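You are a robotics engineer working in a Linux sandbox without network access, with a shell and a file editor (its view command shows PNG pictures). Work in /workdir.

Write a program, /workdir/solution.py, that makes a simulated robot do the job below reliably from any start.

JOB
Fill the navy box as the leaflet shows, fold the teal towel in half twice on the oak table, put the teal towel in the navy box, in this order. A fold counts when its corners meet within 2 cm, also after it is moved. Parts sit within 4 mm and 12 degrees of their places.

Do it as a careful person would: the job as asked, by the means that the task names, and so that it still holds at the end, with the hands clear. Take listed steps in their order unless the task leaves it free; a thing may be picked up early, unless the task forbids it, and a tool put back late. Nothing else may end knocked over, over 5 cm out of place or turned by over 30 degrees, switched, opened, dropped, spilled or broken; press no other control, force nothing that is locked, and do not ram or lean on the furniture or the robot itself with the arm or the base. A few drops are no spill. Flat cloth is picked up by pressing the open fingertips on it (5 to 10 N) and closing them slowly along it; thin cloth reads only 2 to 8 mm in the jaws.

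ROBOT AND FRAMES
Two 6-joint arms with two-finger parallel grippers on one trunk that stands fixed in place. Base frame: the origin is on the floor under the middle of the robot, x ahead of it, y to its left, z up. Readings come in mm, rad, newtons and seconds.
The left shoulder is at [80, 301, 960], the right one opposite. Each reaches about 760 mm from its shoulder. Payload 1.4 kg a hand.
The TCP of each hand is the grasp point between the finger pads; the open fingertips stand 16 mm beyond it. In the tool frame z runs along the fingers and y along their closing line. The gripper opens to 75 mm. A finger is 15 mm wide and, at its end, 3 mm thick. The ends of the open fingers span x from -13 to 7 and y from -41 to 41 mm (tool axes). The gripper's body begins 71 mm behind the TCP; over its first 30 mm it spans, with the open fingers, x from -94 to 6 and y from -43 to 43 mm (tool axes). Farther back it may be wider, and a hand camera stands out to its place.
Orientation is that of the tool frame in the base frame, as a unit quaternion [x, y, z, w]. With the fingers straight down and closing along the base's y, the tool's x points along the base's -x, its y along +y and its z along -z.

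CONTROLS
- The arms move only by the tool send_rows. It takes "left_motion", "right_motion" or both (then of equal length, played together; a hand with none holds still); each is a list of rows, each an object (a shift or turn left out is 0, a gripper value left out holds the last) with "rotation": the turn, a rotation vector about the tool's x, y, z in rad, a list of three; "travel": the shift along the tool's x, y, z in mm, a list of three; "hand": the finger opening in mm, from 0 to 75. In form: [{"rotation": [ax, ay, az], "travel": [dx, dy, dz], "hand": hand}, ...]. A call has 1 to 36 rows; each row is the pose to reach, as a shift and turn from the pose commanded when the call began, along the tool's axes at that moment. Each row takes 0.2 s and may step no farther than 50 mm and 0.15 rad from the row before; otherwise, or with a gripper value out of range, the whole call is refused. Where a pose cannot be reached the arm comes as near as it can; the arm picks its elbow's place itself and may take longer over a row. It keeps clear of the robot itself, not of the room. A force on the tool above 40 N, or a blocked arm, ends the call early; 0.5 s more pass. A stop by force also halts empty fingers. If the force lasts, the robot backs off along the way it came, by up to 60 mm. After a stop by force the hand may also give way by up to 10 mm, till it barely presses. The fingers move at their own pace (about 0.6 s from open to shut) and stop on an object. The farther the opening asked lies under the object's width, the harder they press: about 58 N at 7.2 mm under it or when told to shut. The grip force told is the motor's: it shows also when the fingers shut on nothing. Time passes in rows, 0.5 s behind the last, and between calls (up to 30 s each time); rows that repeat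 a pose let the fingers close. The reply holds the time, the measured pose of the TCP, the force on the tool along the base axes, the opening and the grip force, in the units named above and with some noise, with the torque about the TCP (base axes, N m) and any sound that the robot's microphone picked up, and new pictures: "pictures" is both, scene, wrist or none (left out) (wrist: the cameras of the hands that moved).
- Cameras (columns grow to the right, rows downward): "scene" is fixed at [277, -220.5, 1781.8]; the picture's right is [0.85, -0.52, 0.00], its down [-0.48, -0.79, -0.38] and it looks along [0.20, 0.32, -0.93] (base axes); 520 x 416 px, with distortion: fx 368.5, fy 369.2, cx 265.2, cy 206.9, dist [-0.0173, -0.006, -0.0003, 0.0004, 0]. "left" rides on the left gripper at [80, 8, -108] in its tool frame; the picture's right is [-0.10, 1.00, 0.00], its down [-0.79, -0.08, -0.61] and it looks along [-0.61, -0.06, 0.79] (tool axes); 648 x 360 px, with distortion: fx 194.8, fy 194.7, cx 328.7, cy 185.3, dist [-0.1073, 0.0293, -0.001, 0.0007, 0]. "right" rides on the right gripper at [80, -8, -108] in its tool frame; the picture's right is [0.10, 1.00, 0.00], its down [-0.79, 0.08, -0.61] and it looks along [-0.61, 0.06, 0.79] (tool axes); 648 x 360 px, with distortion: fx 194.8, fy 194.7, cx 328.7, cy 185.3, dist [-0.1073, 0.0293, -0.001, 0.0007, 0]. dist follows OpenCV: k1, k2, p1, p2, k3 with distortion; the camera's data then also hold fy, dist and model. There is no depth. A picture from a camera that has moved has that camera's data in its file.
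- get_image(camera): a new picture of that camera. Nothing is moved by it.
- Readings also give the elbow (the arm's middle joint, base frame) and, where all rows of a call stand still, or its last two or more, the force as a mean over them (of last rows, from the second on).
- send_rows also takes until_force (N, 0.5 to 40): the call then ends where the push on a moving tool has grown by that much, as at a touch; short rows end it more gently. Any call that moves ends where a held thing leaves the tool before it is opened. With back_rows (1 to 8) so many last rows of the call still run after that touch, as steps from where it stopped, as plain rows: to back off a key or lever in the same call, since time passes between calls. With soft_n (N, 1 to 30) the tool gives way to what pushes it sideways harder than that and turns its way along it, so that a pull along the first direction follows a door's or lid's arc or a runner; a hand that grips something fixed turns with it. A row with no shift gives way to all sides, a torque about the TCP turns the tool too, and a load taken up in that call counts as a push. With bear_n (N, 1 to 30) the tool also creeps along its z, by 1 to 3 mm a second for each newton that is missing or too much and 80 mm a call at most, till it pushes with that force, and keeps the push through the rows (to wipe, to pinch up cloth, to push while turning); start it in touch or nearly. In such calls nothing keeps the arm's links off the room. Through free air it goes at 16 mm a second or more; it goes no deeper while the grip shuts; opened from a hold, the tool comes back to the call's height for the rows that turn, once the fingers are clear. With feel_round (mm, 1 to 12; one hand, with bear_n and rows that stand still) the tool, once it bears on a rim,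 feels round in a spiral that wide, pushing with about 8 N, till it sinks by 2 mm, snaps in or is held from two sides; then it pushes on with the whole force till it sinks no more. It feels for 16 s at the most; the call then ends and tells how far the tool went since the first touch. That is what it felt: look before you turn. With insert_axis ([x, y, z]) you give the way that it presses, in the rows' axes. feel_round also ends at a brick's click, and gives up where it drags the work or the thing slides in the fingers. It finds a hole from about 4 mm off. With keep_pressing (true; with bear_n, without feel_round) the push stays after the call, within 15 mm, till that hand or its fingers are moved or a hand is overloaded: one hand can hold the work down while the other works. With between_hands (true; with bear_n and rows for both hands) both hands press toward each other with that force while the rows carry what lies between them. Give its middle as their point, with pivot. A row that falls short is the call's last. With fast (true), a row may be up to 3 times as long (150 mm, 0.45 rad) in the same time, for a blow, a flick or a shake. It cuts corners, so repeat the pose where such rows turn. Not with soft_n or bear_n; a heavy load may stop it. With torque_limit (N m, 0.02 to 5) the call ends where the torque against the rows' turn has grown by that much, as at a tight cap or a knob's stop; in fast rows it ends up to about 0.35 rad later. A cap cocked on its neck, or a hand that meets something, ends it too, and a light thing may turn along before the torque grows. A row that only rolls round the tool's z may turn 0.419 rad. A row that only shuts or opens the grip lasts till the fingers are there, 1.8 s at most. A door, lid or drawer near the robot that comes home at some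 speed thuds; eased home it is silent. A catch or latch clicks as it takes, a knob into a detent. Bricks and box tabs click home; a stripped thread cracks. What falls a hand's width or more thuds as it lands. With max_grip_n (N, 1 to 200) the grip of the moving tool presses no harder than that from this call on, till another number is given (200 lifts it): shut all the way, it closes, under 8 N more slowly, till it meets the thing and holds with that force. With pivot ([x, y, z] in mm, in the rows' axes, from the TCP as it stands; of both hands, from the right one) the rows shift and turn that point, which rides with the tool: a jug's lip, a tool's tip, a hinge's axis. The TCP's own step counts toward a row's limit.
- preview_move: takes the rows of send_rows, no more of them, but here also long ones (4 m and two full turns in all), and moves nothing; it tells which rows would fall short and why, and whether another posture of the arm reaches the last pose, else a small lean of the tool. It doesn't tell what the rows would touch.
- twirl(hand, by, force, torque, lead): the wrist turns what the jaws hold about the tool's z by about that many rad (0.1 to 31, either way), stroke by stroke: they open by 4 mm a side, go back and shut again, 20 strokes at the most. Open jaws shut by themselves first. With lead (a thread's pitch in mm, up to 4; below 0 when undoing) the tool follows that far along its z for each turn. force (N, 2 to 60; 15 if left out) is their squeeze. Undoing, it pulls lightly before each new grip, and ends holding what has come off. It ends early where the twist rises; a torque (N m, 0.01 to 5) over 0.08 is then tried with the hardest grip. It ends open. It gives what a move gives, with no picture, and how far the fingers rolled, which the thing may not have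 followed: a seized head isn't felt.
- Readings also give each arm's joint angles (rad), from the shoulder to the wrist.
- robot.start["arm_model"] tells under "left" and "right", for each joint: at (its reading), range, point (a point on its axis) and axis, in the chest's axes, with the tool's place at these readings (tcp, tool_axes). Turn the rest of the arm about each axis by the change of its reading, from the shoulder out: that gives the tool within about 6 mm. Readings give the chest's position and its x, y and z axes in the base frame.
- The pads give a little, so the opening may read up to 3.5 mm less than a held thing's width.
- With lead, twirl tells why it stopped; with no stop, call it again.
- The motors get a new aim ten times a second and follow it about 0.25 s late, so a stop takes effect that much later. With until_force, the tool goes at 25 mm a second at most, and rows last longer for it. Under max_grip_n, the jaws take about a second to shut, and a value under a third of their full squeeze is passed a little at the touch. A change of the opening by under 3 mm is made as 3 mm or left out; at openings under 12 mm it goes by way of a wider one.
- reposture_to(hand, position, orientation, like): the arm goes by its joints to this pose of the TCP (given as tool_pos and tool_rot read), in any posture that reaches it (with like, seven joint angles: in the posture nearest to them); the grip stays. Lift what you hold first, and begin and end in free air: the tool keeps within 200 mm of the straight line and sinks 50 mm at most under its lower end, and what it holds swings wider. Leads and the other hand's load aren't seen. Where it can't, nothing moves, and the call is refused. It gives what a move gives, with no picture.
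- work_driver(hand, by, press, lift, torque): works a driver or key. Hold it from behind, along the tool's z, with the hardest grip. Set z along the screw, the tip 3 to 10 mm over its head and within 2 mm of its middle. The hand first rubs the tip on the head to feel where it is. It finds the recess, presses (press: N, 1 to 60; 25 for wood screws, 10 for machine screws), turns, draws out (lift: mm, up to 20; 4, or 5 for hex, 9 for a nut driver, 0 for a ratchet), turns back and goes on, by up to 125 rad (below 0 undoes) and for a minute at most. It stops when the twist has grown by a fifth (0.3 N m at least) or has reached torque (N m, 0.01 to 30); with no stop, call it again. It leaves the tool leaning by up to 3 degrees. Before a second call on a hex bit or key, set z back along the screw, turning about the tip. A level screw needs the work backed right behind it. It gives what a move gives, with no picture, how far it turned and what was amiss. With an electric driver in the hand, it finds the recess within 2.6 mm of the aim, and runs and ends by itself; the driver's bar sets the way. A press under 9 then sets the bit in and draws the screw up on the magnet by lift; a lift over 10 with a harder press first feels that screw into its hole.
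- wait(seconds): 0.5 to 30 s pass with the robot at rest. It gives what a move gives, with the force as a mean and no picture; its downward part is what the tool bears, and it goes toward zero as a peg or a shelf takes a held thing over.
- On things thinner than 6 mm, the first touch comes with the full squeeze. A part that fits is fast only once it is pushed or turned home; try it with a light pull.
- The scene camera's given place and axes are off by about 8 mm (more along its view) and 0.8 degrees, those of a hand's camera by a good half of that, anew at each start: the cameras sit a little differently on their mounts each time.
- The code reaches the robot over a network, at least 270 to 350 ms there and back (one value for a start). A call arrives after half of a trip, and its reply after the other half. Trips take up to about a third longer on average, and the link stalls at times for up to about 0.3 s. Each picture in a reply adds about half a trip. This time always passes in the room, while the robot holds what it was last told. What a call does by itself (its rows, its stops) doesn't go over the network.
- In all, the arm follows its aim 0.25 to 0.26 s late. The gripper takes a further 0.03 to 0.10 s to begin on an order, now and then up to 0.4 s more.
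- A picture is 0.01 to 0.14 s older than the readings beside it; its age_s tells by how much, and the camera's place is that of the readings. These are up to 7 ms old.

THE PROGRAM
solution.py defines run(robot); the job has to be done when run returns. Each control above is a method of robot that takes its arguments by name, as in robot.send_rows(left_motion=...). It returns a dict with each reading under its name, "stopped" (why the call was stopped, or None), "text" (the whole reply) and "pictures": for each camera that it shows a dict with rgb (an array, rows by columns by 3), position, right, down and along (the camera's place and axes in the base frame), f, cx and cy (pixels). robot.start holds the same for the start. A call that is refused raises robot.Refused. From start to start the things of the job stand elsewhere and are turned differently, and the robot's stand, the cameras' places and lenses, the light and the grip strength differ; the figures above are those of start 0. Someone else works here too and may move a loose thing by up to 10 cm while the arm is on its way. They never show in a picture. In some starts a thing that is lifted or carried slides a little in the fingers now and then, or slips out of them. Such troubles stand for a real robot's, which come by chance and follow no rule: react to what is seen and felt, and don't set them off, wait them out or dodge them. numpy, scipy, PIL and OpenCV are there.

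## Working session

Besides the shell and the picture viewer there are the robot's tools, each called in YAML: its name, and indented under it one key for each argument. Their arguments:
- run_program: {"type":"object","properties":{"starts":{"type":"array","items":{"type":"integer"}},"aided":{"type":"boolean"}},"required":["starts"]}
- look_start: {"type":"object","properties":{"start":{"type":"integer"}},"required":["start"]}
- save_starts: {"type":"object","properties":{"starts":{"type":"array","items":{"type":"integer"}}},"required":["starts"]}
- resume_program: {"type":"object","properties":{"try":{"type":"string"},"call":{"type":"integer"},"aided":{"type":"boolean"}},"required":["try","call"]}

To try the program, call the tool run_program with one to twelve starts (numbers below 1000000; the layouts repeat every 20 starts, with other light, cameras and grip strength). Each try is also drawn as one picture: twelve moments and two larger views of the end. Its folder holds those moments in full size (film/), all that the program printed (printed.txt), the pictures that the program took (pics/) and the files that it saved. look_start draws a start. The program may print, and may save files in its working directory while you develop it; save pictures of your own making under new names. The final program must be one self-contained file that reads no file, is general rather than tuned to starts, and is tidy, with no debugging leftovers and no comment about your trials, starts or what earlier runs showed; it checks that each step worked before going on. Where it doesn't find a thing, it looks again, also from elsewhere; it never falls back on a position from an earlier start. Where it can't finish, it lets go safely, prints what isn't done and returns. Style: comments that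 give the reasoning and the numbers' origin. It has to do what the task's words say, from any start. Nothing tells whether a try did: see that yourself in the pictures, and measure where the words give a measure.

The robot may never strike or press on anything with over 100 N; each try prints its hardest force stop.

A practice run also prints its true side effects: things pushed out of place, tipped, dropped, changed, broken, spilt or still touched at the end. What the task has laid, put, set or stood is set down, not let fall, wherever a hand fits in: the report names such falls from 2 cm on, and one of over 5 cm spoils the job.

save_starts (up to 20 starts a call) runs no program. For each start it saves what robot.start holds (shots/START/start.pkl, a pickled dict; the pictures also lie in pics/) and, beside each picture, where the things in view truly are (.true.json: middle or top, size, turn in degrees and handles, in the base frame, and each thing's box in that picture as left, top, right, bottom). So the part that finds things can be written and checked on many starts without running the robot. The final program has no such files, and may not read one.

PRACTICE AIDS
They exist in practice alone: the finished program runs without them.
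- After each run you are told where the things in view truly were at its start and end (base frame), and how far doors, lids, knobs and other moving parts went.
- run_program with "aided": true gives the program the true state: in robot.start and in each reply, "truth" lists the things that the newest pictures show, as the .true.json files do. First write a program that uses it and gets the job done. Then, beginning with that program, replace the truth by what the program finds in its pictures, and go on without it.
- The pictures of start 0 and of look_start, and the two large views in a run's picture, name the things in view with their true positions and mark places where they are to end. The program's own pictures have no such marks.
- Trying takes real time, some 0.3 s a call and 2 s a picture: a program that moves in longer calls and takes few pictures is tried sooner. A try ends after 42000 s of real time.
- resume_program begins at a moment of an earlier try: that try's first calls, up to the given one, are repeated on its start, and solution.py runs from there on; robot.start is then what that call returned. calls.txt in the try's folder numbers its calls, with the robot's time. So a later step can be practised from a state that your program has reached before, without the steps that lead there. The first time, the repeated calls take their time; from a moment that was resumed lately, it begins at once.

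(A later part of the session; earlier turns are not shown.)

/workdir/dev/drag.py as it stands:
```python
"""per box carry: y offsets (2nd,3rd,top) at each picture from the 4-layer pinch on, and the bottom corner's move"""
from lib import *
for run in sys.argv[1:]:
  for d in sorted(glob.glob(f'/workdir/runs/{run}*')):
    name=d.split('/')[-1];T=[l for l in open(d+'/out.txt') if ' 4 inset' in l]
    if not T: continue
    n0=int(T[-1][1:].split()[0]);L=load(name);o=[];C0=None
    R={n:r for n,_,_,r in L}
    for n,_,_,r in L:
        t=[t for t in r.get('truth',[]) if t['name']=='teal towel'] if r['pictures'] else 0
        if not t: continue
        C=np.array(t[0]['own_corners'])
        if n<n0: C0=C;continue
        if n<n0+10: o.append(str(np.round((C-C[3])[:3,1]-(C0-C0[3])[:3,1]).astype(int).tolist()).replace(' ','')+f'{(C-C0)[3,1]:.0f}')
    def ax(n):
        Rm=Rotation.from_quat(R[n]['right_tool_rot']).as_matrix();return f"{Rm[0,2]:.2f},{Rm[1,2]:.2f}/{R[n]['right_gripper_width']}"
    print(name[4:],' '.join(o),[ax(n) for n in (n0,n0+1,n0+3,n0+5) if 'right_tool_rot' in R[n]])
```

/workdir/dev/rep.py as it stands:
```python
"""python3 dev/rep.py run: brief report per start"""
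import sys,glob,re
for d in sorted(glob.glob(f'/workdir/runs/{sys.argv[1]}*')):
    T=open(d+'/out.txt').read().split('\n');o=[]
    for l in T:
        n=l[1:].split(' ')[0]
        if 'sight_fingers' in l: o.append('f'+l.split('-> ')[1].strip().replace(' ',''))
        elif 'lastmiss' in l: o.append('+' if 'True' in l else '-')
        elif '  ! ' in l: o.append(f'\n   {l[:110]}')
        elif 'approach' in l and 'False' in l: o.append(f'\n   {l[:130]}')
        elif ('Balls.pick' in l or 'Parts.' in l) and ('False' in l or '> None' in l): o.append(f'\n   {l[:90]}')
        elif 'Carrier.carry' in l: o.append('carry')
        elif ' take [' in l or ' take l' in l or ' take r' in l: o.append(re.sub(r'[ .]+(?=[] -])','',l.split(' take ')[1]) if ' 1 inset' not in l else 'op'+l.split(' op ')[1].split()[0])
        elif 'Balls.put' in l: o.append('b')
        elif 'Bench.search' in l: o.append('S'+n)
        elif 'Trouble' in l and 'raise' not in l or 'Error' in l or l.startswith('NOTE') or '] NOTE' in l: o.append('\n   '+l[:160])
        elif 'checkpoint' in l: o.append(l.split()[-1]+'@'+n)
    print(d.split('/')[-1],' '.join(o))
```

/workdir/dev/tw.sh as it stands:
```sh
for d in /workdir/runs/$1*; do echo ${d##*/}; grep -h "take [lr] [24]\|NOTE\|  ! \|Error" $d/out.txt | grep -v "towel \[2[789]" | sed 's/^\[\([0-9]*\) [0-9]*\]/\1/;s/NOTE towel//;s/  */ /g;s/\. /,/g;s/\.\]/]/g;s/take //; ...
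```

run_program:
  starts: [0,17,21,23,24,28,35,39,7,12,30,26]
  aided: true

```text
start 0: the program ran to its end; ended at 674 s after 357 calls; force stops 0; side effects: none; picture: runs/071_start0/film.png
truly, at the start (base frame, mm): white gift ball middle [735.0, 385.0, 761.0], turned 12.0 degrees; yellow gift ball middle [394.0, 487.0, 761.0], turned -163.0 degrees; pink gift ball middle [489.0, 522.0, 761.0], turned -95.0 degrees; orange golf tee middle [384.0, 335.0, 781.0], turned -91.0 degrees; orange golf tee middle [419.0, 336.0, 781.0], turned -91.0 degrees; orange golf tee middle [455.0, 335.0, 781.0], turned -91.0 degrees; orange golf tee middle [491.0, 335.0, 781.0], turned -91.0 degrees; silver pitch repairer middle [539.0, 333.0, 782.0], turned -91.0 degrees; red ball marker middle [589.0, 333.0, 766.0], turned -91.0 degrees; teal towel middle [502.0, 53.0, 743.0], its own corners [[360.0, 252.0, 743.0], [357.0, -129.0, 743.0], [635.0, -141.0, 743.0], [638.0, 240.0, 745.0]], 100% lying open; oak table top [690.0, 50.0, 740.0], turned -90.0 degrees; navy box top [611.0, -285.0, 746.0], turned -90.0 degrees; wooden stock block middle [491.0, 372.0, 751.0], turned -91.0 degrees; navy box middle [550.0, -285.0, 757.0], turned -90.0 degrees
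truly, at the end (base frame, mm): white gift ball middle [477.0, -210.0, 777.0], turned -123.0 degrees; yellow gift ball middle [477.0, -285.0, 777.0], turned 28.0 degrees; pink gift ball middle [477.0, -360.0, 777.0], turned 89.0 degrees; orange golf tee middle [417.0, -275.0, 781.0], turned -126.0 degrees; orange golf tee middle [418.0, -245.0, 781.0], turned -112.0 degrees; orange golf tee middle [418.0, -212.0, 781.0], turned -111.0 degrees; orange golf tee middle [418.0, -181.0, 781.0], turned -101.0 degrees; silver pitch repairer middle [417.0, -317.0, 782.0], turned -90.0 degrees; red ball marker middle [418.0, -373.0, 766.0], turned -90.0 degrees; teal towel middle [603.0, -299.0, 759.0], its own corners [[527.0, -224.0, 754.0], [513.0, -226.0, 768.0], [511.0, -232.0, 771.0], [533.0, -227.0, 749.0]], 29% lying open; oak table top [690.0, 50.0, 740.0], turned -90.0 degrees; navy box top [611.0, -285.0, 746.0], turned -90.0 degrees; wooden stock block middle [487.0, 373.0, 751.0], turned -90.0 degrees; navy box middle [550.0, -285.0, 757.0], turned -90.0 degrees
Done.

start 17: the program ran to its end; ended at 714 s after 362 calls; force stops 0; side effects: none; picture: runs/071_start17/film.png
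truly, at the start (base frame, mm): white gift ball middle [365.0, 292.0, 761.0], turned -100.0 degrees; yellow gift ball middle [588.0, 487.0, 761.0], turned 61.0 degrees; pink gift ball middle [456.0, 528.0, 761.0], turned -142.0 degrees; orange golf tee middle [443.0, 314.0, 781.0], turned -85.0 degrees; orange golf tee middle [478.0, 318.0, 781.0], turned -85.0 degrees; orange golf tee middle [513.0, 321.0, 781.0], turned -85.0 degrees; orange golf tee middle [549.0, 324.0, 781.0], turned -85.0 degrees; silver pitch repairer middle [597.0, 327.0, 782.0], turned -85.0 degrees; red ball marker middle [647.0, 332.0, 766.0], turned -85.0 degrees; teal towel middle [576.0, 66.0, 743.0], its own corners [[437.0, 267.0, 743.0], [429.0, -113.0, 743.0], [706.0, -129.0, 743.0], [714.0, 251.0, 745.0]], 100% lying open; oak table top [690.0, 50.0, 740.0], turned -90.0 degrees; navy box top [611.0, -285.0, 746.0], turned -90.0 degrees; navy box middle [550.0, -285.0, 757.0], turned -90.0 degrees; wooden stock block middle [545.0, 360.0, 751.0], turned -85.0 degrees
truly, at the end (base frame, mm): white gift ball middle [477.0, -210.0, 777.0], turned -98.0 degrees; yellow gift ball middle [477.0, -285.0, 777.0], turned 55.0 degrees; pink gift ball middle [477.0, -360.0, 777.0], turned 173.0 degrees; orange golf tee middle [417.0, -275.0, 781.0], turned -150.0 degrees; orange golf tee middle [418.0, -244.0, 781.0], turned -142.0 degrees; orange golf tee middle [418.0, -213.0, 781.0], turned -132.0 degrees; orange golf tee middle [419.0, -181.0, 781.0], turned -126.0 degrees; silver pitch repairer middle [417.0, -318.0, 782.0], turned -90.0 degrees; red ball marker middle [418.0, -373.0, 766.0], turned -90.0 degrees; teal towel middle [615.0, -300.0, 759.0], its own corners [[535.0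, -215.0, 754.0], [531.0, -230.0, 763.0], [533.0, -228.0, 769.0], [540.0, -223.0, 749.0]], 27% lying open; oak table top [690.0, 50.0, 740.0], turned -90.0 degrees; navy box top [611.0, -285.0, 746.0], turned -90.0 degrees; wooden stock block middle [541.0, 362.0, 751.0], turned -85.0 degrees; navy box middle [550.0, -285.0, 757.0], turned -90.0 degrees
Done.

start 21: the program ran to its end; ended at 720 s after 365 calls; force stops 0; side effects: none; picture: runs/071_start21/film.png
truly, at the start (base frame, mm): white gift ball middle [305.0, 432.0, 761.0], turned 110.0 degrees; yellow gift ball middle [629.0, 479.0, 761.0], turned 8.0 degrees; pink gift ball middle [480.0, 465.0, 773.0], turned -180.0 degrees; orange golf tee middle [369.0, 395.0, 781.0], turned -90.0 degrees; orange golf tee middle [404.0, 396.0, 781.0], turned -90.0 degrees; orange golf tee middle [440.0, 396.0, 781.0], turned -90.0 degrees; orange golf tee middle [476.0, 396.0, 781.0], turned -90.0 degrees; silver pitch repairer middle [524.0, 395.0, 782.0], turned -90.0 degrees; red ball marker middle [574.0, 395.0, 766.0], turned -90.0 degrees; teal towel middle [525.0, 139.0, 743.0], its own corners [[379.0, 335.0, 743.0], [383.0, -45.0, 743.0], [662.0, -53.0, 743.0], [658.0, 328.0, 745.0]], 100% lying open; oak table top [640.0, 100.0, 740.0], turned -90.0 degrees; navy box top [561.0, -235.0, 746.0], turned -90.0 degrees; navy box middle [500.0, -235.0, 757.0], turned -90.0 degrees; wooden stock block middle [475.0, 432.0, 751.0], turned -90.0 degrees
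truly, at the end (base frame, mm): white gift ball middle [427.0, -160.0, 777.0], turned -44.0 degrees; yellow gift ball middle [427.0, -235.0, 777.0], turned -142.0 degrees; pink gift ball middle [427.0, -310.0, 777.0], turned 98.0 degrees; orange golf tee middle [367.0, -226.0, 781.0], turned -123.0 degrees; orange golf tee middle [367.0, -194.0, 781.0], turned -119.0 degrees; orange golf tee middle [367.0, -164.0, 781.0], turned -112.0 degrees; orange golf tee middle [368.0, -133.0, 781.0], turned -104.0 degrees; silver pitch repairer middle [368.0, -267.0, 782.0], turned -90.0 degrees; red ball marker middle [368.0, -322.0, 766.0], turned -89.0 degrees; teal towel middle [558.0, -251.0, 759.0], its own corners [[472.0, -177.0, 754.0], [466.0, -188.0, 762.0], [470.0, -186.0, 769.0], [480.0, -179.0, 749.0]], 26% lying open; oak table top [640.0, 100.0, 740.0], turned -90.0 degrees; navy box top [561.0, -235.0, 746.0], turned -90.0 degrees; wooden stock block middle [473.0, 433.0, 751.0], turned -90.0 degrees; navy box middle [500.0, -235.0, 757.0], turned -90.0 degrees
Done.

start 23: the program ran to its end; ended at 718 s after 364 calls; force stops 0; side effects: none; picture: runs/071_start23/film.png
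truly, at the start (base frame, mm): white gift ball middle [634.0, 341.0, 761.0], turned -126.0 degrees; yellow gift ball middle [635.0, 433.0, 761.0], turned 81.0 degrees; pink gift ball middle [538.0, 486.0, 761.0], turned 173.0 degrees; orange golf tee middle [349.0, 337.0, 781.0], turned -92.0 degrees; orange golf tee middle [384.0, 337.0, 781.0], turned -92.0 degrees; orange golf tee middle [420.0, 335.0, 781.0], turned -92.0 degrees; orange golf tee middle [456.0, 334.0, 781.0], turned -92.0 degrees; silver pitch repairer middle [504.0, 331.0, 782.0], turned -92.0 degrees; red ball marker middle [554.0, 329.0, 766.0], turned -92.0 degrees; teal towel middle [476.0, 81.0, 743.0], its own corners [[322.0, 271.0, 743.0], [342.0, -109.0, 743.0], [620.0, -105.0, 743.0], [601.0, 275.0, 745.0]], 100% lying open; oak table top [640.0, 50.0, 740.0], turned -90.0 degrees; navy box top [561.0, -285.0, 746.0], turned -90.0 degrees; navy box middle [500.0, -285.0, 757.0], turned -90.0 degrees; wooden stock block middle [457.0, 370.0, 751.0], turned -92.0 degrees
truly, at the end (base frame, mm): white gift ball middle [427.0, -210.0, 777.0], turned 104.0 degrees; yellow gift ball middle [427.0, -285.0, 777.0], turned -69.0 degrees; pink gift ball middle [427.0, -360.0, 777.0], turned 0.0 degrees; orange golf tee middle [369.0, -275.0, 781.0], turned -130.0 degrees; orange golf tee middle [367.0, -245.0, 781.0], turned -121.0 degrees; orange golf tee middle [367.0, -213.0, 781.0], turned -115.0 degrees; orange golf tee middle [368.0, -181.0, 781.0], turned -105.0 degrees; silver pitch repairer middle [369.0, -318.0, 782.0], turned -90.0 degrees; red ball marker middle [367.0, -373.0, 766.0], turned -90.0 degrees; teal towel middle [560.0, -300.0, 758.0], its own corners [[487.0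, -212.0, 753.0], [478.0, -219.0, 762.0], [481.0, -224.0, 768.0], [487.0, -224.0, 749.0]], 27% lying open; oak table top [640.0, 50.0, 740.0], turned -90.0 degrees; navy box top [561.0, -285.0, 746.0], turned -90.0 degrees; wooden stock block middle [457.0, 373.0, 751.0], turned -92.0 degrees; navy box middle [500.0, -285.0, 757.0], turned -90.0 degrees
Done.

start 24: the program ran to its end; ended at 776 s after 402 calls; force stops 0; side effects: none; picture: runs/071_start24/film.png
truly, at the start (base frame, mm): white gift ball middle [363.0, 558.0, 761.0], turned 81.0 degrees; yellow gift ball middle [232.0, 397.0, 761.0], turned -93.0 degrees; pink gift ball middle [465.0, 548.0, 761.0], turned 68.0 degrees; orange golf tee middle [297.0, 391.0, 781.0], turned -98.0 degrees; orange golf tee middle [332.0, 387.0, 781.0], turned -98.0 degrees; orange golf tee middle [368.0, 383.0, 781.0], turned -98.0 degrees; orange golf tee middle [403.0, 378.0, 781.0], turned -98.0 degrees; silver pitch repairer middle [451.0, 370.0, 782.0], turned -98.0 degrees; red ball marker middle [500.0, 364.0, 766.0], turned -98.0 degrees; teal towel middle [363.0, 115.0, 743.0], its own corners [[207.0, 303.0, 743.0], [231.0, -76.0, 743.0], [510.0, -69.0, 743.0], [485.0, 311.0, 745.0]], 100% lying open; oak table top [540.0, 100.0, 740.0], turned -90.0 degrees; navy box top [461.0, -235.0, 746.0], turned -90.0 degrees; wooden stock block middle [407.0, 414.0, 751.0], turned -98.0 degrees; navy box middle [400.0, -235.0, 757.0], turned -90.0 degrees
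truly, at the end (base frame, mm): white gift ball middle [327.0, -160.0, 777.0], turned -70.0 degrees; yellow gift ball middle [327.0, -235.0, 777.0], turned 113.0 degrees; pink gift ball middle [327.0, -310.0, 777.0], turned -119.0 degrees; orange golf tee middle [269.0, -226.0, 781.0], turned -75.0 degrees; orange golf tee middle [269.0, -193.0, 781.0], turned -156.0 degrees; orange golf tee middle [268.0, -162.0, 781.0], turned -115.0 degrees; silver pitch repairer middle [267.0, -267.0, 782.0], turned -90.0 degrees; red ball marker middle [268.0, -321.0, 766.0], turned -90.0 degrees; teal towel middle [460.0, -251.0, 759.0], its own corners [[387.0, -168.0, 755.0], [383.0, -172.0, 765.0], [380.0, -174.0, 771.0], [389.0, -170.0, 749.0]], 27% lying open; oak table top [540.0, 100.0, 740.0], turned -90.0 degrees; navy box top [461.0, -235.0, 746.0], turned -90.0 degrees; wooden stock block middle [407.0, 415.0, 751.0], turned -98.0 degrees; navy box middle [400.0, -235.0, 757.0], turned -90.0 degrees
Done.

start 28: the program ran to its end; ended at 730 s after 362 calls; force stops 0; side effects: none; picture: runs/071_start28/film.png
truly, at the start (base frame, mm): white gift ball middle [649.0, 503.0, 761.0], turned -113.0 degrees; yellow gift ball middle [612.0, 366.0, 761.0], turned -71.0 degrees; pink gift ball middle [415.0, 590.0, 761.0], turned 15.0 degrees; orange golf tee middle [315.0, 341.0, 781.0], turned -90.0 degrees; orange golf tee middle [350.0, 342.0, 781.0], turned -90.0 degrees; orange golf tee middle [386.0, 342.0, 781.0], turned -90.0 degrees; orange golf tee middle [422.0, 342.0, 781.0], turned -90.0 degrees; silver pitch repairer middle [470.0, 341.0, 782.0], turned -90.0 degrees; red ball marker middle [520.0, 341.0, 766.0], turned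 -90.0 degrees; teal towel middle [506.0, 89.0, 743.0], its own corners [[352.0, 279.0, 743.0], [372.0, -101.0, 743.0], [651.0, -96.0, 743.0], [630.0, 284.0, 745.0]], 100% lying open; oak table top [590.0, 50.0, 740.0], turned -90.0 degrees; navy box top [511.0, -285.0, 746.0], turned -90.0 degrees; wooden stock block middle [421.0, 379.0, 751.0], turned -90.0 degrees; navy box middle [450.0, -285.0, 757.0], turned -90.0 degrees
truly, at the end (base frame, mm): white gift ball middle [377.0, -210.0, 777.0], turned 107.0 degrees; yellow gift ball middle [377.0, -285.0, 777.0], turned 145.0 degrees; pink gift ball middle [377.0, -360.0, 777.0], turned -174.0 degrees; orange golf tee middle [319.0, -275.0, 781.0], turned -131.0 degrees; orange golf tee middle [317.0, -244.0, 781.0], turned -117.0 degrees; orange golf tee middle [319.0, -212.0, 781.0], turned -105.0 degrees; orange golf tee middle [319.0, -181.0, 781.0], turned -88.0 degrees; silver pitch repairer middle [317.0, -317.0, 782.0], turned -90.0 degrees; red ball marker middle [317.0, -373.0, 766.0], turned -90.0 degrees; teal towel middle [507.0, -305.0, 759.0], its own corners [[426.0, -224.0, 755.0], [426.0, -227.0, 765.0], [433.0, -222.0, 771.0], [430.0, -229.0, 749.0]], 26% lying open; oak table top [590.0, 50.0, 740.0], turned -90.0 degrees; navy box top [511.0, -285.0, 746.0], turned -90.0 degrees; wooden stock block middle [425.0, 382.0, 751.0], turned -91.0 degrees; navy box middle [450.0, -285.0, 757.0], turned -90.0 degrees
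Done.

start 35: the program ran to its end; ended at 738 s after 365 calls; force stops 0; side effects: none; picture: runs/071_start35/film.png
truly, at the start (base frame, mm): white gift ball middle [537.0, 347.0, 761.0], turned 102.0 degrees; yellow gift ball middle [559.0, 453.0, 761.0], turned 8.0 degrees; pink gift ball middle [316.0, 575.0, 761.0], turned -87.0 degrees; orange golf tee middle [269.0, 395.0, 781.0], turned -90.0 degrees; orange golf tee middle [304.0, 396.0, 781.0], turned -90.0 degrees; orange golf tee middle [340.0, 396.0, 781.0], turned -90.0 degrees; orange golf tee middle [376.0, 396.0, 781.0], turned -90.0 degrees; silver pitch repairer middle [424.0, 395.0, 782.0], turned -90.0 degrees; red ball marker middle [474.0, 395.0, 766.0], turned -90.0 degrees; teal towel middle [432.0, 142.0, 743.0], its own corners [[287.0, 339.0, 743.0], [290.0, -42.0, 743.0], [568.0, -50.0, 743.0], [565.0, 331.0, 745.0]], 100% lying open; oak table top [540.0, 100.0, 740.0], turned -90.0 degrees; navy box top [461.0, -235.0, 746.0], turned -90.0 degrees; wooden stock block middle [375.0, 432.0, 751.0], turned -90.0 degrees; navy box middle [400.0, -235.0, 757.0], turned -90.0 degrees; leaflet middle [690.0, 87.0, 873.0], turned -89.0 degrees
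truly, at the end (base frame, mm): white gift ball middle [327.0, -160.0, 777.0], turned -48.0 degrees; yellow gift ball middle [327.0, -235.0, 777.0], turned -166.0 degrees; pink gift ball middle [327.0, -310.0, 777.0], turned 52.0 degrees; orange golf tee middle [267.0, -224.0, 781.0], turned -75.0 degrees; orange golf tee middle [268.0, -194.0, 781.0], turned -125.0 degrees; orange golf tee middle [268.0, -163.0, 781.0], turned -115.0 degrees; orange golf tee middle [268.0, -131.0, 781.0], turned -136.0 degrees; silver pitch repairer middle [268.0, -267.0, 782.0], turned -90.0 degrees; red ball marker middle [267.0, -321.0, 766.0], turned -90.0 degrees; teal towel middle [460.0, -254.0, 759.0], its own corners [[390.0, -173.0, 754.0], [387.0, -160.0, 765.0], [388.0, -167.0, 768.0], [394.0, -180.0, 749.0]], 28% lying open; oak table top [540.0, 100.0, 740.0], turned -90.0 degrees; navy box top [461.0, -235.0, 746.0], turned -90.0 degrees; wooden stock block middle [376.0, 439.0, 751.0], turned -90.0 degrees; navy box middle [400.0, -235.0, 757.0], turned -90.0 degrees
Done.

start 39: the program ran to its end; ended at 746 s after 376 calls; force stops 0; side effects: none; picture: runs/071_start39/film.png
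truly, at the start (base frame, mm): white gift ball middle [636.0, 490.0, 761.0], turned 135.0 degrees; yellow gift ball middle [420.0, 573.0, 761.0], turned -119.0 degrees; pink gift ball middle [538.0, 363.0, 761.0], turned -115.0 degrees; orange golf tee middle [230.0, 382.0, 781.0], turned -87.0 degrees; orange golf tee middle [265.0, 385.0, 781.0], turned -87.0 degrees; orange golf tee middle [301.0, 387.0, 781.0], turned -87.0 degrees; orange golf tee middle [337.0, 388.0, 781.0], turned -87.0 degrees; silver pitch repairer middle [385.0, 390.0, 782.0], turned -87.0 degrees; red ball marker middle [435.0, 392.0, 766.0], turned -87.0 degrees; teal towel middle [389.0, 139.0, 743.0], its own corners [[238.0, 331.0, 743.0], [253.0, -49.0, 743.0], [531.0, -48.0, 743.0], [516.0, 332.0, 745.0]], 100% lying open; oak table top [540.0, 100.0, 740.0], turned -90.0 degrees; navy box top [461.0, -235.0, 746.0], turned -90.0 degrees; wooden stock block middle [334.0, 425.0, 751.0], turned -87.0 degrees; navy box middle [400.0, -235.0, 757.0], turned -90.0 degrees
truly, at the end (base frame, mm): white gift ball middle [327.0, -160.0, 777.0], turned 135.0 degrees; yellow gift ball middle [327.0, -235.0, 777.0], turned 54.0 degrees; pink gift ball middle [327.0, -310.0, 777.0], turned -3.0 degrees; orange golf tee middle [268.0, -226.0, 781.0], turned -75.0 degrees; orange golf tee middle [269.0, -193.0, 781.0], turned -124.0 degrees; orange golf tee middle [267.0, -162.0, 781.0], turned -112.0 degrees; orange golf tee middle [268.0, -131.0, 781.0], turned -105.0 degrees; silver pitch repairer middle [268.0, -268.0, 782.0], turned -90.0 degrees; red ball marker middle [268.0, -321.0, 766.0], turned -90.0 degrees; teal towel middle [463.0, -249.0, 759.0], its own corners [[395.0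, -156.0, 754.0], [391.0, -161.0, 766.0], [389.0, -168.0, 769.0], [393.0, -169.0, 749.0]], 27% lying open; oak table top [540.0, 100.0, 740.0], turned -90.0 degrees; navy box top [461.0, -235.0, 746.0], turned -90.0 degrees; wooden stock block middle [332.0, 425.0, 751.0], turned -87.0 degrees; navy box middle [400.0, -235.0, 757.0], turned -90.0 degrees
Done.

start 7: the program ran to its end; ended at 633 s after 314 calls; force stops 0; side effects: none; picture: runs/071_start7/film.png
truly, at the start (base frame, mm): white gift ball middle [679.0, 74.0, 761.0], turned -90.0 degrees; yellow gift ball middle [656.0, -32.0, 761.0], turned 56.0 degrees; pink gift ball middle [439.0, 84.0, 761.0], turned -15.0 degrees; orange golf tee middle [280.0, -72.0, 781.0], turned -88.0 degrees; orange golf tee middle [315.0, -70.0, 781.0], turned -88.0 degrees; orange golf tee middle [351.0, -68.0, 781.0], turned -88.0 degrees; orange golf tee middle [387.0, -67.0, 781.0], turned -88.0 degrees; silver pitch repairer middle [435.0, -65.0, 782.0], turned -88.0 degrees; red ball marker middle [485.0, -63.0, 766.0], turned -88.0 degrees; teal towel middle [435.0, -338.0, 743.0], its own corners [[302.0, -132.0, 743.0], [282.0, -512.0, 743.0], [559.0, -538.0, 743.0], [580.0, -158.0, 745.0]], 100% lying open; oak table top [590.0, -350.0, 740.0], turned -90.0 degrees; navy box top [511.0, -685.0, 746.0], turned -90.0 degrees; wooden stock block middle [384.0, -30.0, 751.0], turned -88.0 degrees
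truly, at the end (base frame, mm): white gift ball middle [377.0, -610.0, 777.0], turned 108.0 degrees; yellow gift ball middle [377.0, -685.0, 777.0], turned 62.0 degrees; pink gift ball middle [377.0, -760.0, 777.0], turned -83.0 degrees; orange golf tee middle [318.0, -675.0, 781.0], turned -161.0 degrees; orange golf tee middle [319.0, -645.0, 781.0], turned 176.0 degrees; orange golf tee middle [319.0, -614.0, 781.0], turned 178.0 degrees; orange golf tee middle [317.0, -582.0, 781.0], turned -175.0 degrees; silver pitch repairer middle [318.0, -717.0, 782.0], turned 90.0 degrees; red ball marker middle [318.0, -773.0, 766.0], turned -90.0 degrees; teal towel middle [513.0, -694.0, 760.0], its own corners [[434.0, -620.0, 755.0], [435.0, -600.0, 767.0], [443.0, -617.0, 770.0], [439.0, -621.0, 749.0]], 27% lying open; oak table top [590.0, -350.0, 740.0], turned -90.0 degrees; navy box top [511.0, -685.0, 746.0], turned -90.0 degrees; navy box middle [450.0, -685.0, 757.0], turned -90.0 degrees
Done.

start 12: the program ran to its end; ended at 692 s after 367 calls; force stops 0; side effects: none; picture: runs/071_start12/film.png
truly, at the start (base frame, mm): white gift ball middle [381.0, 582.0, 761.0], turned -11.0 degrees; yellow gift ball middle [665.0, 368.0, 761.0], turned -10.0 degrees; pink gift ball middle [597.0, 580.0, 761.0], turned -14.0 degrees; orange golf tee middle [309.0, 384.0, 781.0], turned -95.0 degrees; orange golf tee middle [345.0, 382.0, 781.0], turned -95.0 degrees; orange golf tee middle [381.0, 379.0, 781.0], turned -95.0 degrees; orange golf tee middle [416.0, 376.0, 781.0], turned -95.0 degrees; silver pitch repairer middle [464.0, 371.0, 782.0], turned -95.0 degrees; red ball marker middle [514.0, 367.0, 766.0], turned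 -95.0 degrees; teal towel middle [470.0, 98.0, 743.0], its own corners [[326.0, 296.0, 743.0], [327.0, -85.0, 743.0], [605.0, -95.0, 743.0], [604.0, 286.0, 745.0]], 100% lying open; oak table top [590.0, 100.0, 740.0], turned -90.0 degrees; navy box top [511.0, -235.0, 746.0], turned -90.0 degrees; wooden stock block middle [418.0, 413.0, 751.0], turned -95.0 degrees; navy box middle [450.0, -235.0, 757.0], turned -90.0 degrees
truly, at the end (base frame, mm): white gift ball middle [377.0, -160.0, 777.0], turned -167.0 degrees; yellow gift ball middle [377.0, -235.0, 777.0], turned -147.0 degrees; pink gift ball middle [377.0, -310.0, 777.0], turned 174.0 degrees; orange golf tee middle [319.0, -225.0, 781.0], turned -119.0 degrees; orange golf tee middle [319.0, -193.0, 781.0], turned -110.0 degrees; orange golf tee middle [319.0, -162.0, 781.0], turned -105.0 degrees; orange golf tee middle [319.0, -131.0, 781.0], turned -94.0 degrees; silver pitch repairer middle [318.0, -267.0, 782.0], turned -90.0 degrees; red ball marker middle [317.0, -321.0, 766.0], turned -90.0 degrees; teal towel middle [510.0, -248.0, 759.0], its own corners [[438.0, -159.0, 755.0], [434.0, -164.0, 766.0], [436.0, -170.0, 771.0], [437.0, -168.0, 749.0]], 27% lying open; oak table top [590.0, 100.0, 740.0], turned -90.0 degrees; navy box top [511.0, -235.0, 746.0], turned -90.0 degrees; wooden stock block middle [421.0, 415.0, 751.0], turned -94.0 degrees; navy box middle [450.0, -235.0, 757.0], turned -90.0 degrees
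Done.

start 30: the program ran to its end; ended at 720 s after 358 calls; force stops 0; side effects: none; picture: runs/071_start30/film.png
truly, at the start (base frame, mm): white gift ball middle [520.0, 450.0, 761.0], turned -154.0 degrees; yellow gift ball middle [711.0, 340.0, 761.0], turned -168.0 degrees; pink gift ball middle [628.0, 258.0, 761.0], turned -13.0 degrees; orange golf tee middle [351.0, 290.0, 781.0], turned -92.0 degrees; orange golf tee middle [386.0, 290.0, 781.0], turned -92.0 degrees; orange golf tee middle [422.0, 289.0, 781.0], turned -92.0 degrees; orange golf tee middle [458.0, 287.0, 781.0], turned -92.0 degrees; silver pitch repairer middle [506.0, 285.0, 782.0], turned -92.0 degrees; red ball marker middle [556.0, 284.0, 766.0], turned -92.0 degrees; teal towel middle [558.0, 37.0, 743.0], its own corners [[421.0, 240.0, 743.0], [409.0, -141.0, 743.0], [686.0, -160.0, 743.0], [698.0, 220.0, 745.0]], 100% lying open; oak table top [640.0, 0.0, 740.0], turned -90.0 degrees; navy box top [561.0, -335.0, 746.0], turned -90.0 degrees; navy box middle [500.0, -335.0, 757.0], turned -90.0 degrees; wooden stock block middle [458.0, 324.0, 751.0], turned -92.0 degrees
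truly, at the end (base frame, mm): white gift ball middle [427.0, -260.0, 777.0], turned 51.0 degrees; yellow gift ball middle [427.0, -335.0, 777.0], turned 61.0 degrees; pink gift ball middle [427.0, -410.0, 777.0], turned -164.0 degrees; orange golf tee middle [368.0, -325.0, 781.0], turned -134.0 degrees; orange golf tee middle [368.0, -294.0, 781.0], turned -126.0 degrees; orange golf tee middle [367.0, -262.0, 781.0], turned -117.0 degrees; orange golf tee middle [368.0, -232.0, 781.0], turned -140.0 degrees; silver pitch repairer middle [368.0, -366.0, 782.0], turned -90.0 degrees; red ball marker middle [368.0, -423.0, 766.0], turned -90.0 degrees; teal towel middle [561.0, -358.0, 759.0], its own corners [[495.0, -275.0, 754.0], [479.0, -270.0, 760.0], [482.0, -274.0, 766.0], [499.0, -283.0, 749.0]], 29% lying open; oak table top [640.0, 0.0, 740.0], turned -90.0 degrees; navy box top [561.0, -335.0, 746.0], turned -90.0 degrees; wooden stock block middle [457.0, 326.0, 751.0], turned -91.0 degrees; navy box middle [500.0, -335.0, 757.0], turned -90.0 degrees
Done.

start 26: the program ran to its end; ended at 708 s after 359 calls; force stops 0; side effects: none; picture: runs/071_start26/film.png
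truly, at the start (base frame, mm): white gift ball middle [732.0, 383.0, 761.0], turned -121.0 degrees; yellow gift ball middle [488.0, 523.0, 761.0], turned -53.0 degrees; pink gift ball middle [414.0, 453.0, 761.0], turned 97.0 degrees; orange golf tee middle [369.0, 295.0, 781.0], turned -90.0 degrees; orange golf tee middle [404.0, 296.0, 781.0], turned -90.0 degrees; orange golf tee middle [440.0, 296.0, 781.0], turned -90.0 degrees; orange golf tee middle [476.0, 296.0, 781.0], turned -90.0 degrees; silver pitch repairer middle [524.0, 295.0, 782.0], turned -90.0 degrees; red ball marker middle [574.0, 295.0, 766.0], turned -90.0 degrees; teal towel middle [514.0, 6.0, 743.0], its own corners [[382.0, 212.0, 743.0], [360.0, -168.0, 743.0], [637.0, -194.0, 743.0], [659.0, 186.0, 745.0]], 100% lying open; oak table top [640.0, 0.0, 740.0], turned -90.0 degrees; navy box top [561.0, -335.0, 746.0], turned -90.0 degrees; navy box middle [500.0, -335.0, 757.0], turned -90.0 degrees; wooden stock block middle [475.0, 332.0, 751.0], turned -90.0 degrees
truly, at the end (base frame, mm): white gift ball middle [427.0, -260.0, 777.0], turned 108.0 degrees; yellow gift ball middle [427.0, -335.0, 777.0], turned 135.0 degrees; pink gift ball middle [427.0, -410.0, 777.0], turned -84.0 degrees; orange golf tee middle [368.0, -325.0, 781.0], turned -138.0 degrees; orange golf tee middle [368.0, -294.0, 781.0], turned -124.0 degrees; orange golf tee middle [369.0, -263.0, 781.0], turned -122.0 degrees; orange golf tee middle [368.0, -232.0, 781.0], turned -111.0 degrees; silver pitch repairer middle [368.0, -367.0, 782.0], turned -90.0 degrees; red ball marker middle [368.0, -423.0, 766.0], turned -90.0 degrees; teal towel middle [561.0, -350.0, 759.0], its own corners [[500.0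, -255.0, 755.0], [493.0, -257.0, 765.0], [494.0, -263.0, 769.0], [502.0, -263.0, 749.0]], 27% lying open; oak table top [640.0, 0.0, 740.0], turned -90.0 degrees; navy box top [561.0, -335.0, 746.0], turned -90.0 degrees; navy box middle [500.0, -335.0, 757.0], turned -90.0 degrees; wooden stock block middle [474.0, 334.0, 751.0], turned -90.0 degrees
Done.
```

```bash
cd /workdir && sh dev/tw.sh 071; python3 dev/drag.py 071; cp -r src src_071
```

```text
071_start0
298 [150,388] L[-1,10] R[-7,14] gap117|305 l 2 [57,57] tip [66,47] op 5.5 F 6.0 0.50/0.0|312 [138,188] 2nd[-1,10] 3rd[-3,11] top[1,4] z[4,17,21] ** 11|321 r 4 [67,39] tip [76,46] op 8.6 F 8.0 0.50/0.0|330 [165,188] 2nd[-6,3] 3rd[-20,1] top[-22,-5] z[5,19,22] ** 23 bay[-8,-4]|
071_start12
310 [147,382] L[1,8] R[-7,11] gap70|317 l 2 [59,57] tip [64,50] op 8.4 F 5.0 0.20/0.0|324 [139,180] 2nd[0,7] 3rd[-3,2] top[1,-4] z[3,21,24] ** 11|333 r 4 [67,38] tip [72,41] op 8.4 F 10.0 0.20/0.0|342 [155,195] 2nd[1,9] 3rd[-3,4] top[-1,-2] z[6,17,22] ** 11 bay[ -2,-12]|
071_start17
303 [148,381] L[-1,9] R[-4,12] gap117|310 l 2 [59,59] tip [64,48] op 8.8 F 3.0 0.50/0.0|317 [137,177] 2nd[-1,9] 3rd[-4,-2] top[0,-4] z[4,17,22] ** 13|326 r 4 [69,37] tip [76,46] op 8.2 F 8.0 0.50/0.0|335 [167,183] 2nd[-5,8] 3rd[-9,-7] top[-7,-5] z[5,14,20] ** 16 bay[ 4,-14]|
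071_start21
305 [148,382] L[ 0,12] R[-9,15] gap99|313 l 2 [58,60] tip [65,42] op 7.8 F 5.0 0.30/0.0|320 [138,178] 2nd[0,12] 3rd[-4,3] top[2,2] z[1,16,22] ** 12|328 r 4 [69,39] tip [76,45] op 8.9 F 6.0 0.45/0.0|337 [162,194] 2nd[-8,2] 3rd[-14,-9] top[-10,-7] z[5,13,20] ** 17 bay[ -3,-14]|
071_start23
309 [146,382] L[ 4,15] R[-6,16] gap154|316 l 2 [59,58] tip [65,44] op 7.2 F 5.0 0.20/0.0|323 [138,183] 2nd[4,13] 3rd[-3,7] top[2,3] z[0,14,20] ** 14|331 r 4 [68,39] tip [74,47] op 8.6 F 5.0 0.40/0.0|340 [167,196] 2nd[0,12] 3rd[-9,5] top[-6,0] z[4,13,19] ** 13 bay[ -6,-11]|
071_start24
94 ! None ["left hand out of reach, approached as far as the arm can: row 1 (row 1: the arm would meet the robot's body; short by |96 ! None ["left hand out of reach, approached as far as the arm can: row 1 (row 1: the arm would meet the robot's body; short by |97 ! None ["left hand out of reach, approached as far as the arm can: row 1 (row 1: the arm would meet the robot's body; short by |101 ! None ["left hand out of reach, approached as far as the arm can: row 2 (row 2: the arm would meet the robot's body; short by|103 ! None ["left hand out of reach, approached as far as the arm can: row 1 (row 1: the arm would meet the robot's body; short by|337 [151,383] L[4,7] R[ 2,12] gap100|344 l 2 [57,58] tip [63,40] op 6.8 F 8.0 0.20/0.0|351 [147,180] 2nd[4,8] 3rd[3,3] top[1,-3] z[4,18,22] ** 11|368 r 4 [67,39] tip [74,45] op 10.7 F 7.0 0.40/0.0|377 [152,190] 2nd[-2,2] 3rd[-6,-2] top[-9,-4] z[6,16,22] ** 10 bay[ -3,-13]|
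071_start26
301 [148,386] L[-1,9] R[-6,12] gap169|308 l 2 [59,56] tip [64,43] op 7.0 F 6.0 0.25/0.0|315 [138,182] 2nd[-2,10] 3rd[-3,9] top[1,4] z[5,17,21] ** 10|324 r 4 [71,41] tip [76,44] op 8.8 F 8.0 0.35/0.0|333 [162,198] 2nd[-2,8] 3rd[-9,6] top[-8,0] z[6,16,20] ** 11 bay[-3,-9]|
071_start28
305 [149,385] L[0,9] R[-8,13] gap126|313 l 2 [57,60] tip [64,46] op 6.2 F 6.0 0.20/0.0|320 [142,179] 2nd[1,10] 3rd[1,5] top[8,2] z[3,18,24] ** 11|329 r 4 [67,38] tip [73,48] op 8.7 F 8.0 0.20/0.0|338 [159,198] 2nd[-4,5] 3rd[-4,2] top[3,7] z[6,16,22] ** 9 bay[ -6,-16]|
071_start30
299 [148,381] L[-3,8] R[-7,13] gap168|306 l 2 [57,57] tip [64,38] op 8.2 F 8.0 0.30/0.0|313 [143,191] 2nd[-3,9] 3rd[-11,14] top[-7,5] z[5,14,19] ** 18|323 r 4 [71,37] tip [75,38] op 11.6 F 8.0 0.30/0.0|332 [160,199] 2nd[-4,8] 3rd[-20,13] top[-17,9] z[5,11,17] ** 24 bay[ -2,-14]|
071_start35
310 [148,382] L[-1,9] R[-7,12] gap68|317 l 2 [58,58] tip [69,42] op 6.2 F 8.0 0.20/0.0|324 [137,187] 2nd[-2,9] 3rd[0,20] top[2,8] z[5,17,19] ** 20|333 r 4 [68,38] tip [71,37] op 10.8 F 11.0 0.20/0.0|342 [145,196] 2nd[-4,7] 3rd[-7,20] top[-6,13] z[5,16,19] ** 21 bay[ -3,-13]|
071_start39
319 [151,382] L[4,9] R[-3,14] gap73|327 l 2 [60,56] tip [66,36] op 6.5 F 7.0 0.20/0.0|334 [140,181] 2nd[4,10] 3rd[1,5] top[2,1] z[2,18,22] ** 11|342 r 4 [69,40] tip [71,44] op 8.4 F 8.0 0.20/0.0|351 [152,195] 2nd[2,13] 3rd[-2,8] top[-4,1] z[5,17,20] ** 13 bay[ -1,-11]|
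071_start7
194 ! stopped in row 3 (left hand): the held thing left the tool; the commanded pose is now the measured one []|259 [144,378] L[ 0,10] R[-9,13] gap66|265 r 2 [58,57] tip [67,45] op 8.4 F 6.0 0.20/0.0|272 [143,195] 2nd[0,9] 3rd[11,29] top[14,5] z[5,13,23] ** 31|279 r 4 [69,39] tip [74,42] op 7.8 F 10.0 0.20/0.0|288 [150,202] 2nd[-5,1] 3rd[-4,21] top[4,4] z[6,18,21] ** 21 bay[ 0,-5]|
start0 [1,0,0]-3 [0,-2,-1]-334 [-7,-10,-9]-550 ['0.52,0.27/8.6', '0.50,0.31/8.6', '0.49,0.16/8.3', '0.49,-0.54/8.3']
start12 [1,0,-1]-2 [1,-1,0]-288 [2,2,2]-500 ['0.19,0.28/8.4', '0.20,0.34/8.4', '0.18,0.20/8.4', '0.18,-0.58/8.0']
start17 [0,-1,-2]-5 [-1,-2,-2]-334 [-1,-5,-1]-556 ['0.46,0.27/8.2', '0.44,0.32/8.2', '0.43,0.19/8.2', '0.45,-0.51/8.0']
start21 [0,-1,-2]0 [-1,-3,-2]-313 [-10,-12,-9]-532 ['0.47,0.31/8.9', '0.45,0.35/8.1', '0.46,0.19/8.1', '0.46,-0.53/8.1']
start23 [1,0,-2]1 [1,-1,-3]-365 [-1,-2,-3]-584 ['0.42,0.36/8.6', '0.41,0.39/8.4', '0.43,0.23/8.4', '0.44,-0.52/8.6']
start24 [-1,-2,-3]-1 [0,-1,-3]-301 [-6,-5,-1]-530 ['0.43,0.28/10.7', '0.42,0.33/10.4', '0.39,0.21/10.4', '0.40,-0.53/9.9']
start26 [0,0,0]4 [0,-1,-1]-378 [-2,-3,-4]-591 ['0.30,0.32/8.8', '0.29,0.38/8.3', '0.31,0.24/8.2', '0.34,-0.51/8.0']
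start28 [0,-2,-3]-3 [0,-2,-2]-347 [-5,-3,5]-568 ['0.29,0.39/8.7', '0.29,0.43/8.3', '0.29,0.23/8.3', '0.28,-0.57/8.1']
start30 [0,0,-1]0 [0,-3,-2]-380 [-1,-1,4]-601 ['0.28,0.30/11.6', '0.27,0.37/10.9', '0.29,0.20/10.5', '0.30,-0.55/9.9']
start35 [0,-1,-1]-2 [-1,-1,-1]-276 [-2,0,5]-494 ['0.22,0.33/10.8', '0.22,0.40/10.6', '0.23,0.22/10.6', '0.22,-0.57/10.4']
start39 [0,0,-2]-1 [1,-1,-2]-274 [3,3,0]-493 ['0.20,0.38/8.4', '0.19,0.43/8.4', '0.24,0.25/8.4', '0.24,-0.55/8.1']
start7 [0,1,0]-3 [0,3,4]-286 [-8,-8,-1]-492 ['0.21,0.33/7.8', '0.20,0.37/7.5', '0.22,0.21/7.5', '0.23,-0.60/7.0']
```

View /workdir/runs/071_start24/film.png

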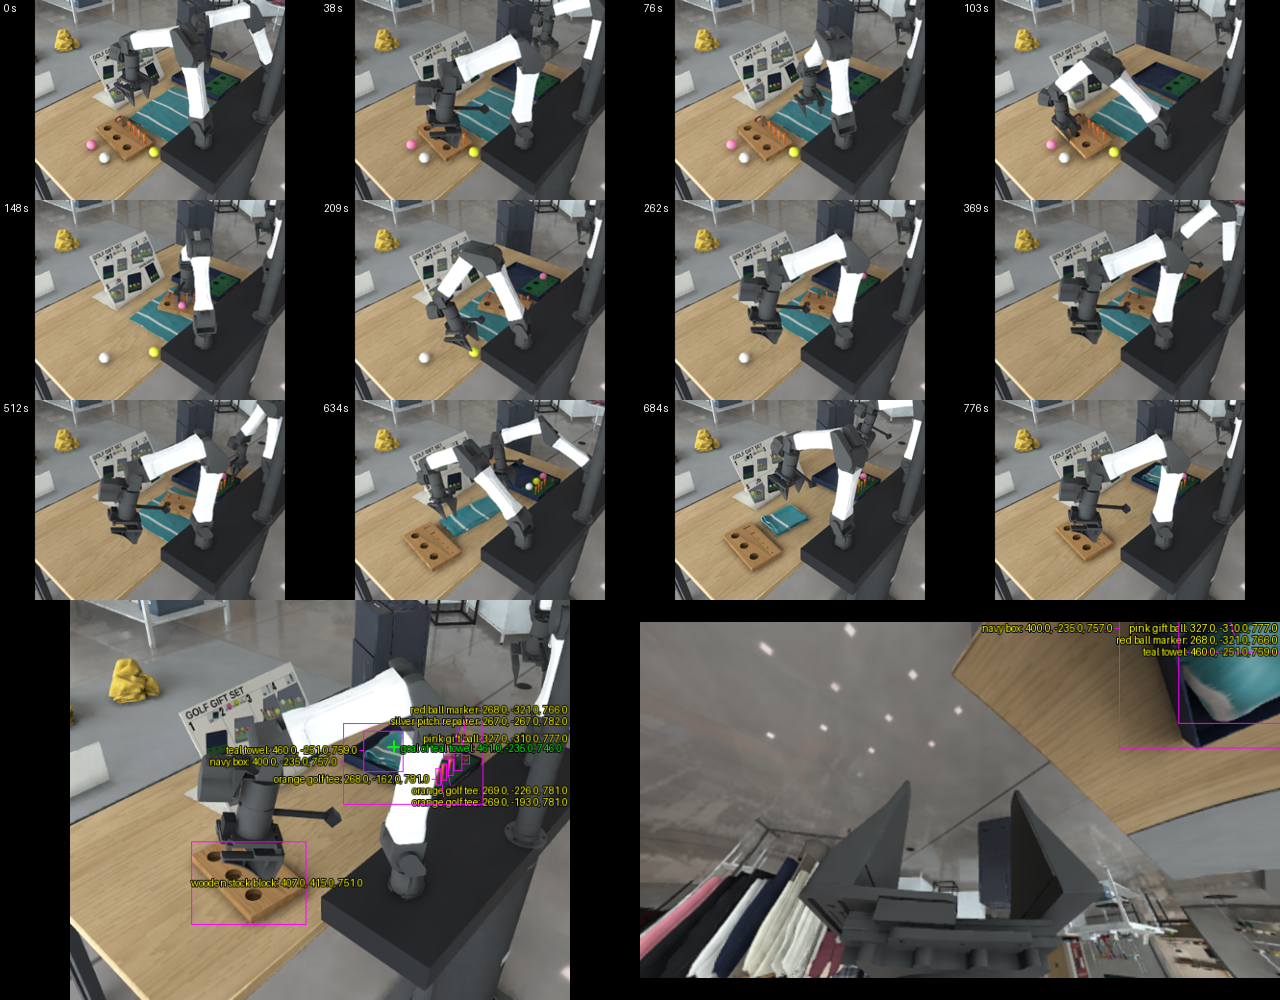

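```bash
cd /workdir && cat dev/flip.py; python3 dev/flip.py 071; cat dev/mid.py; python3 dev/rep.py 071 | grep -v NOTE | sed 's/f([^)]*)//g' | cut -c1-200 | head -50
```

```text
"""per flip: true bite at contact, tip at release vs true left corner, result"""
from lib import *
for run in sys.argv[1:]:
  for d in sorted(glob.glob(f'/workdir/runs/{run}*')):
    name=d.split('/')[-1];T=[l for l in open(d+'/out.txt') if ' 2 inset' in l]
    if not T: continue
    n0=int(T[-1][1:].split()[0]);h='left' if ' l 2' in T[-1] else 'right';L=load(name)
    f=ck(name,sorted(x.split('ck_')[1][:-4] for x in glob.glob(d+'/ck_[tf][0-9]*'))[-1]);S=f.rig.survey;OFF=f.bench.OFF
    def tr(n,dirn):
        for m,_,_,r in (L if dirn>0 else L[::-1]):
            t=[t for t in r.get('truth',[]) if t['name']=='teal towel'] if r['pictures'] and (m-n)*dirn>=0 else 0
            if t: return np.array(t[0]['own_corners'])+OFF
    R={n:r for n,_,_,r in L};tip=lambda n:S.tool(h,joints_of(h,R[n][h+'_joint angles']))@[6,R[n][h+'_gripper_width']/2,16]
    C0=tr(n0,-1);C1=tr(n0+5,1);v=vw(L,n0+2,S);seen=cloth_corner(v,Pose([*(C0[2:].mean(0)[:2]+[70,0]),740]),np.array([-70,190,6.]),30)
    r=lambda x:str(np.round(x).astype(int).tolist()).replace(' ','')
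    print(name,'R',r((C0[1]-C0[2])[:2]),'bite',r((tip(n0-1)-C0[2])[:2]),'skid',r((tip(n0)-tip(n0-1))[:2]),R[n0][h+'_gripper_width'],R[n0+3][h+'_gripper_width'],'seen',None if seen is None else r((seen-C0[3])[:2]),'end',r(tip(n0+3)-C0[3]),'moved',r((C1[3]-C0[3])[:2]),'3rd',r((C1[1]-C1[3])[:2]),'top',r((C1[2]-C1[3])[:2]))
071_start0 R [-7,14] bite [52,58] skid [10,-10] 5.5 5.5 seen [-1,-8] end [60,-43,19] moved [-2,-15] 3rd [-3,11] top [1,4]
071_start12 R [-7,11] bite [56,60] skid [5,-7] 8.4 6.8 seen [-3,0] end [56,-40,19] moved [-2,-9] 3rd [-3,2] top [1,-4]
071_start17 R [-4,12] bite [57,59] skid [5,-11] 8.8 7.0 seen [-2,3] end [59,-36,20] moved [-1,-2] 3rd [-4,-2] top [0,-4]
071_start21 R [-9,15] bite [54,57] skid [8,-18] 7.8 7.0 seen [-5,-6] end [52,-50,20] moved [-3,-14] 3rd [-4,3] top [2,2]
071_start23 R [-6,16] bite [56,57] skid [7,-14] 7.2 6.0 seen [-2,1] end [57,-41,19] moved [-3,-11] 3rd [-3,7] top [2,3]
071_start24 R [2,12] bite [63,49] skid [4,-19] 6.8 6.0 seen [-1,-6] end [52,-53,21] moved [-4,-12] 3rd [3,3] top [1,-3]
071_start26 R [-6,12] bite [55,55] skid [5,-14] 7.0 5.2 seen [-3,-2] end [58,-37,18] moved [-1,-11] 3rd [-3,9] top [1,4]
071_start28 R [-8,13] bite [49,55] skid [7,-16] 6.2 5.3 seen [-2,0] end [55,-42,19] moved [-4,-9] 3rd [1,5] top [8,2]
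071_start30 R [-7,13] bite [53,58] skid [7,-19] 8.2 5.4 seen [-7,-12] end [53,-49,20] moved [-4,-20] 3rd [-11,14] top [-7,5]
071_start35 R [-7,12] bite [51,55] skid [11,-17] 6.2 5.6 seen [-6,-16] end [53,-55,19] moved [-5,-23] 3rd [0,20] top [2,8]
071_start39 R [-3,14] bite [61,55] skid [6,-20] 6.5 5.3 seen [0,-12] end [66,-47,19] moved [-1,-19] 3rd [1,5] top [2,1]
071_start7 R [-9,13] bite [48,59] skid [10,-12] 8.4 6.4 seen [-2,-6] end [58,-44,21] moved [-4,-15] 3rd [11,29] top [14,5]
from lib import *
ims=[]
for run in sys.argv[1:]:
    run=run.replace('_','_start');n0=int([l for l in open(f'/workdir/runs/{run}/out.txt') if ' 2 inset' in l][-1][1:].split()[0])
    r=[x for x in load(run) if x[0]>=n0 and x[1]=='get_image'][0][3]
    im=list(r['pictures'].values())[0]['rgb'][0:230,190:450,::-1].astype(np.float32);im=np.clip(im*130/im.mean(),0,255).astype(np.uint8)
    ims.append(lab(im,run.replace('start','')))
mont(ims,4)
071_start0 S2     S30 look@30 carry block@55 b b b b b b balls@138 + + - + + + + parts@239 carry filled@265 
071_start12 S2     S30 look@30 carry block@55 b b b b b b balls@140 + - + - + - + - + + parts@250 carry filled@277 
071_start17 S2     S30 look@30 carry block@56 b b b b b b balls@140 + + + + + + parts@244 carry filled@271 
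071_start21 S2     S30 look@30 b carry block@69 b b b b b balls@139 + + - + + - + - + parts@243 carry filled@270 
071_start23 S2     S30 look@30 carry block@55 b b b b b b balls@139 - + - + + - + + - - + parts@247 carry filled@275 
071_start24 S9     S38 look@38 carry block@63 b b 
   [94 192]   ! None ["left hand out of reach, approached as far as the arm can: row 1 (row 1: the arm would meet 
   [96 193]   ! None ["left hand out of reach, approached as far as the arm can: row 1 (row 1: the arm would meet 
   [96 193] Arm.approach (P[226.6 405.8 769.8]y-56.9,8,3.00) -> False [-0.5, 0.8, 48.9] [0.3 0.2 0. ] droop[0.0, 0.0, 0.0] 
   [97 195]   ! None ["left hand out of reach, approached as far as the arm can: row 1 (row 1: the arm would meet 
   [97 195] Balls.pick (left,yellow) -> False  
   [101 200]   ! None ["left hand out of reach, approached as far as the arm can: row 2 (row 2: the arm would mee 
   [103 202]   ! None ["left hand out of reach, approached as far as the arm can: row 1 (row 1: the arm would mee 
   [103 202] Arm.approach (P[228.2 404.2 771.5]y-57.2,8,3.00) -> False [-2.9, -0.1, 42.0] [-0.2  0.9  0.1] droop[0.0, 0.0, 0.0] 
   [104 203] Balls.pick (left,yellow) -> False  b b b b balls@160 - + - + - + + - + - + parts@275 carry filled@300 
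071_start26 S2     S30 look@30 carry block@55 b b b b b b balls@138 + - + + + - + + parts@242 carry filled@267 
071_start28 S2     S30 look@30 carry block@53 b b b b b b balls@136 - + - + + + + + parts@240 carry filled@271 
071_start30 S2     S30 look@30 carry block@54 b b b b b b balls@137 + - + - + - + - + + parts@241 carry filled@266 
071_start35 S2     S32 look@32 carry block@58 b b b b b b balls@141 - + - + + + - + + parts@251 carry filled@277 
071_start39 S2     S30 look@30 carry block@56 b b b b b b balls@143 - + - + - + + - + - - + parts@258 carry filled@286 
071_start7 S2       S34 look@34 block@34 b b b b balls@88 + + + + + + parts@186 
   [194 411]   ! stopped in row 3 (left hand): the held thing left the tool; the commanded pose is now the measur carry carry filled@223 
```

```bash
cd /workdir && python3 dev/mid.py 071_7 071_35 071_30 071_0 071_12 071_17 071_39 071_28 071_21 071_23 071_24 071_26
```

```text
(no output)
```

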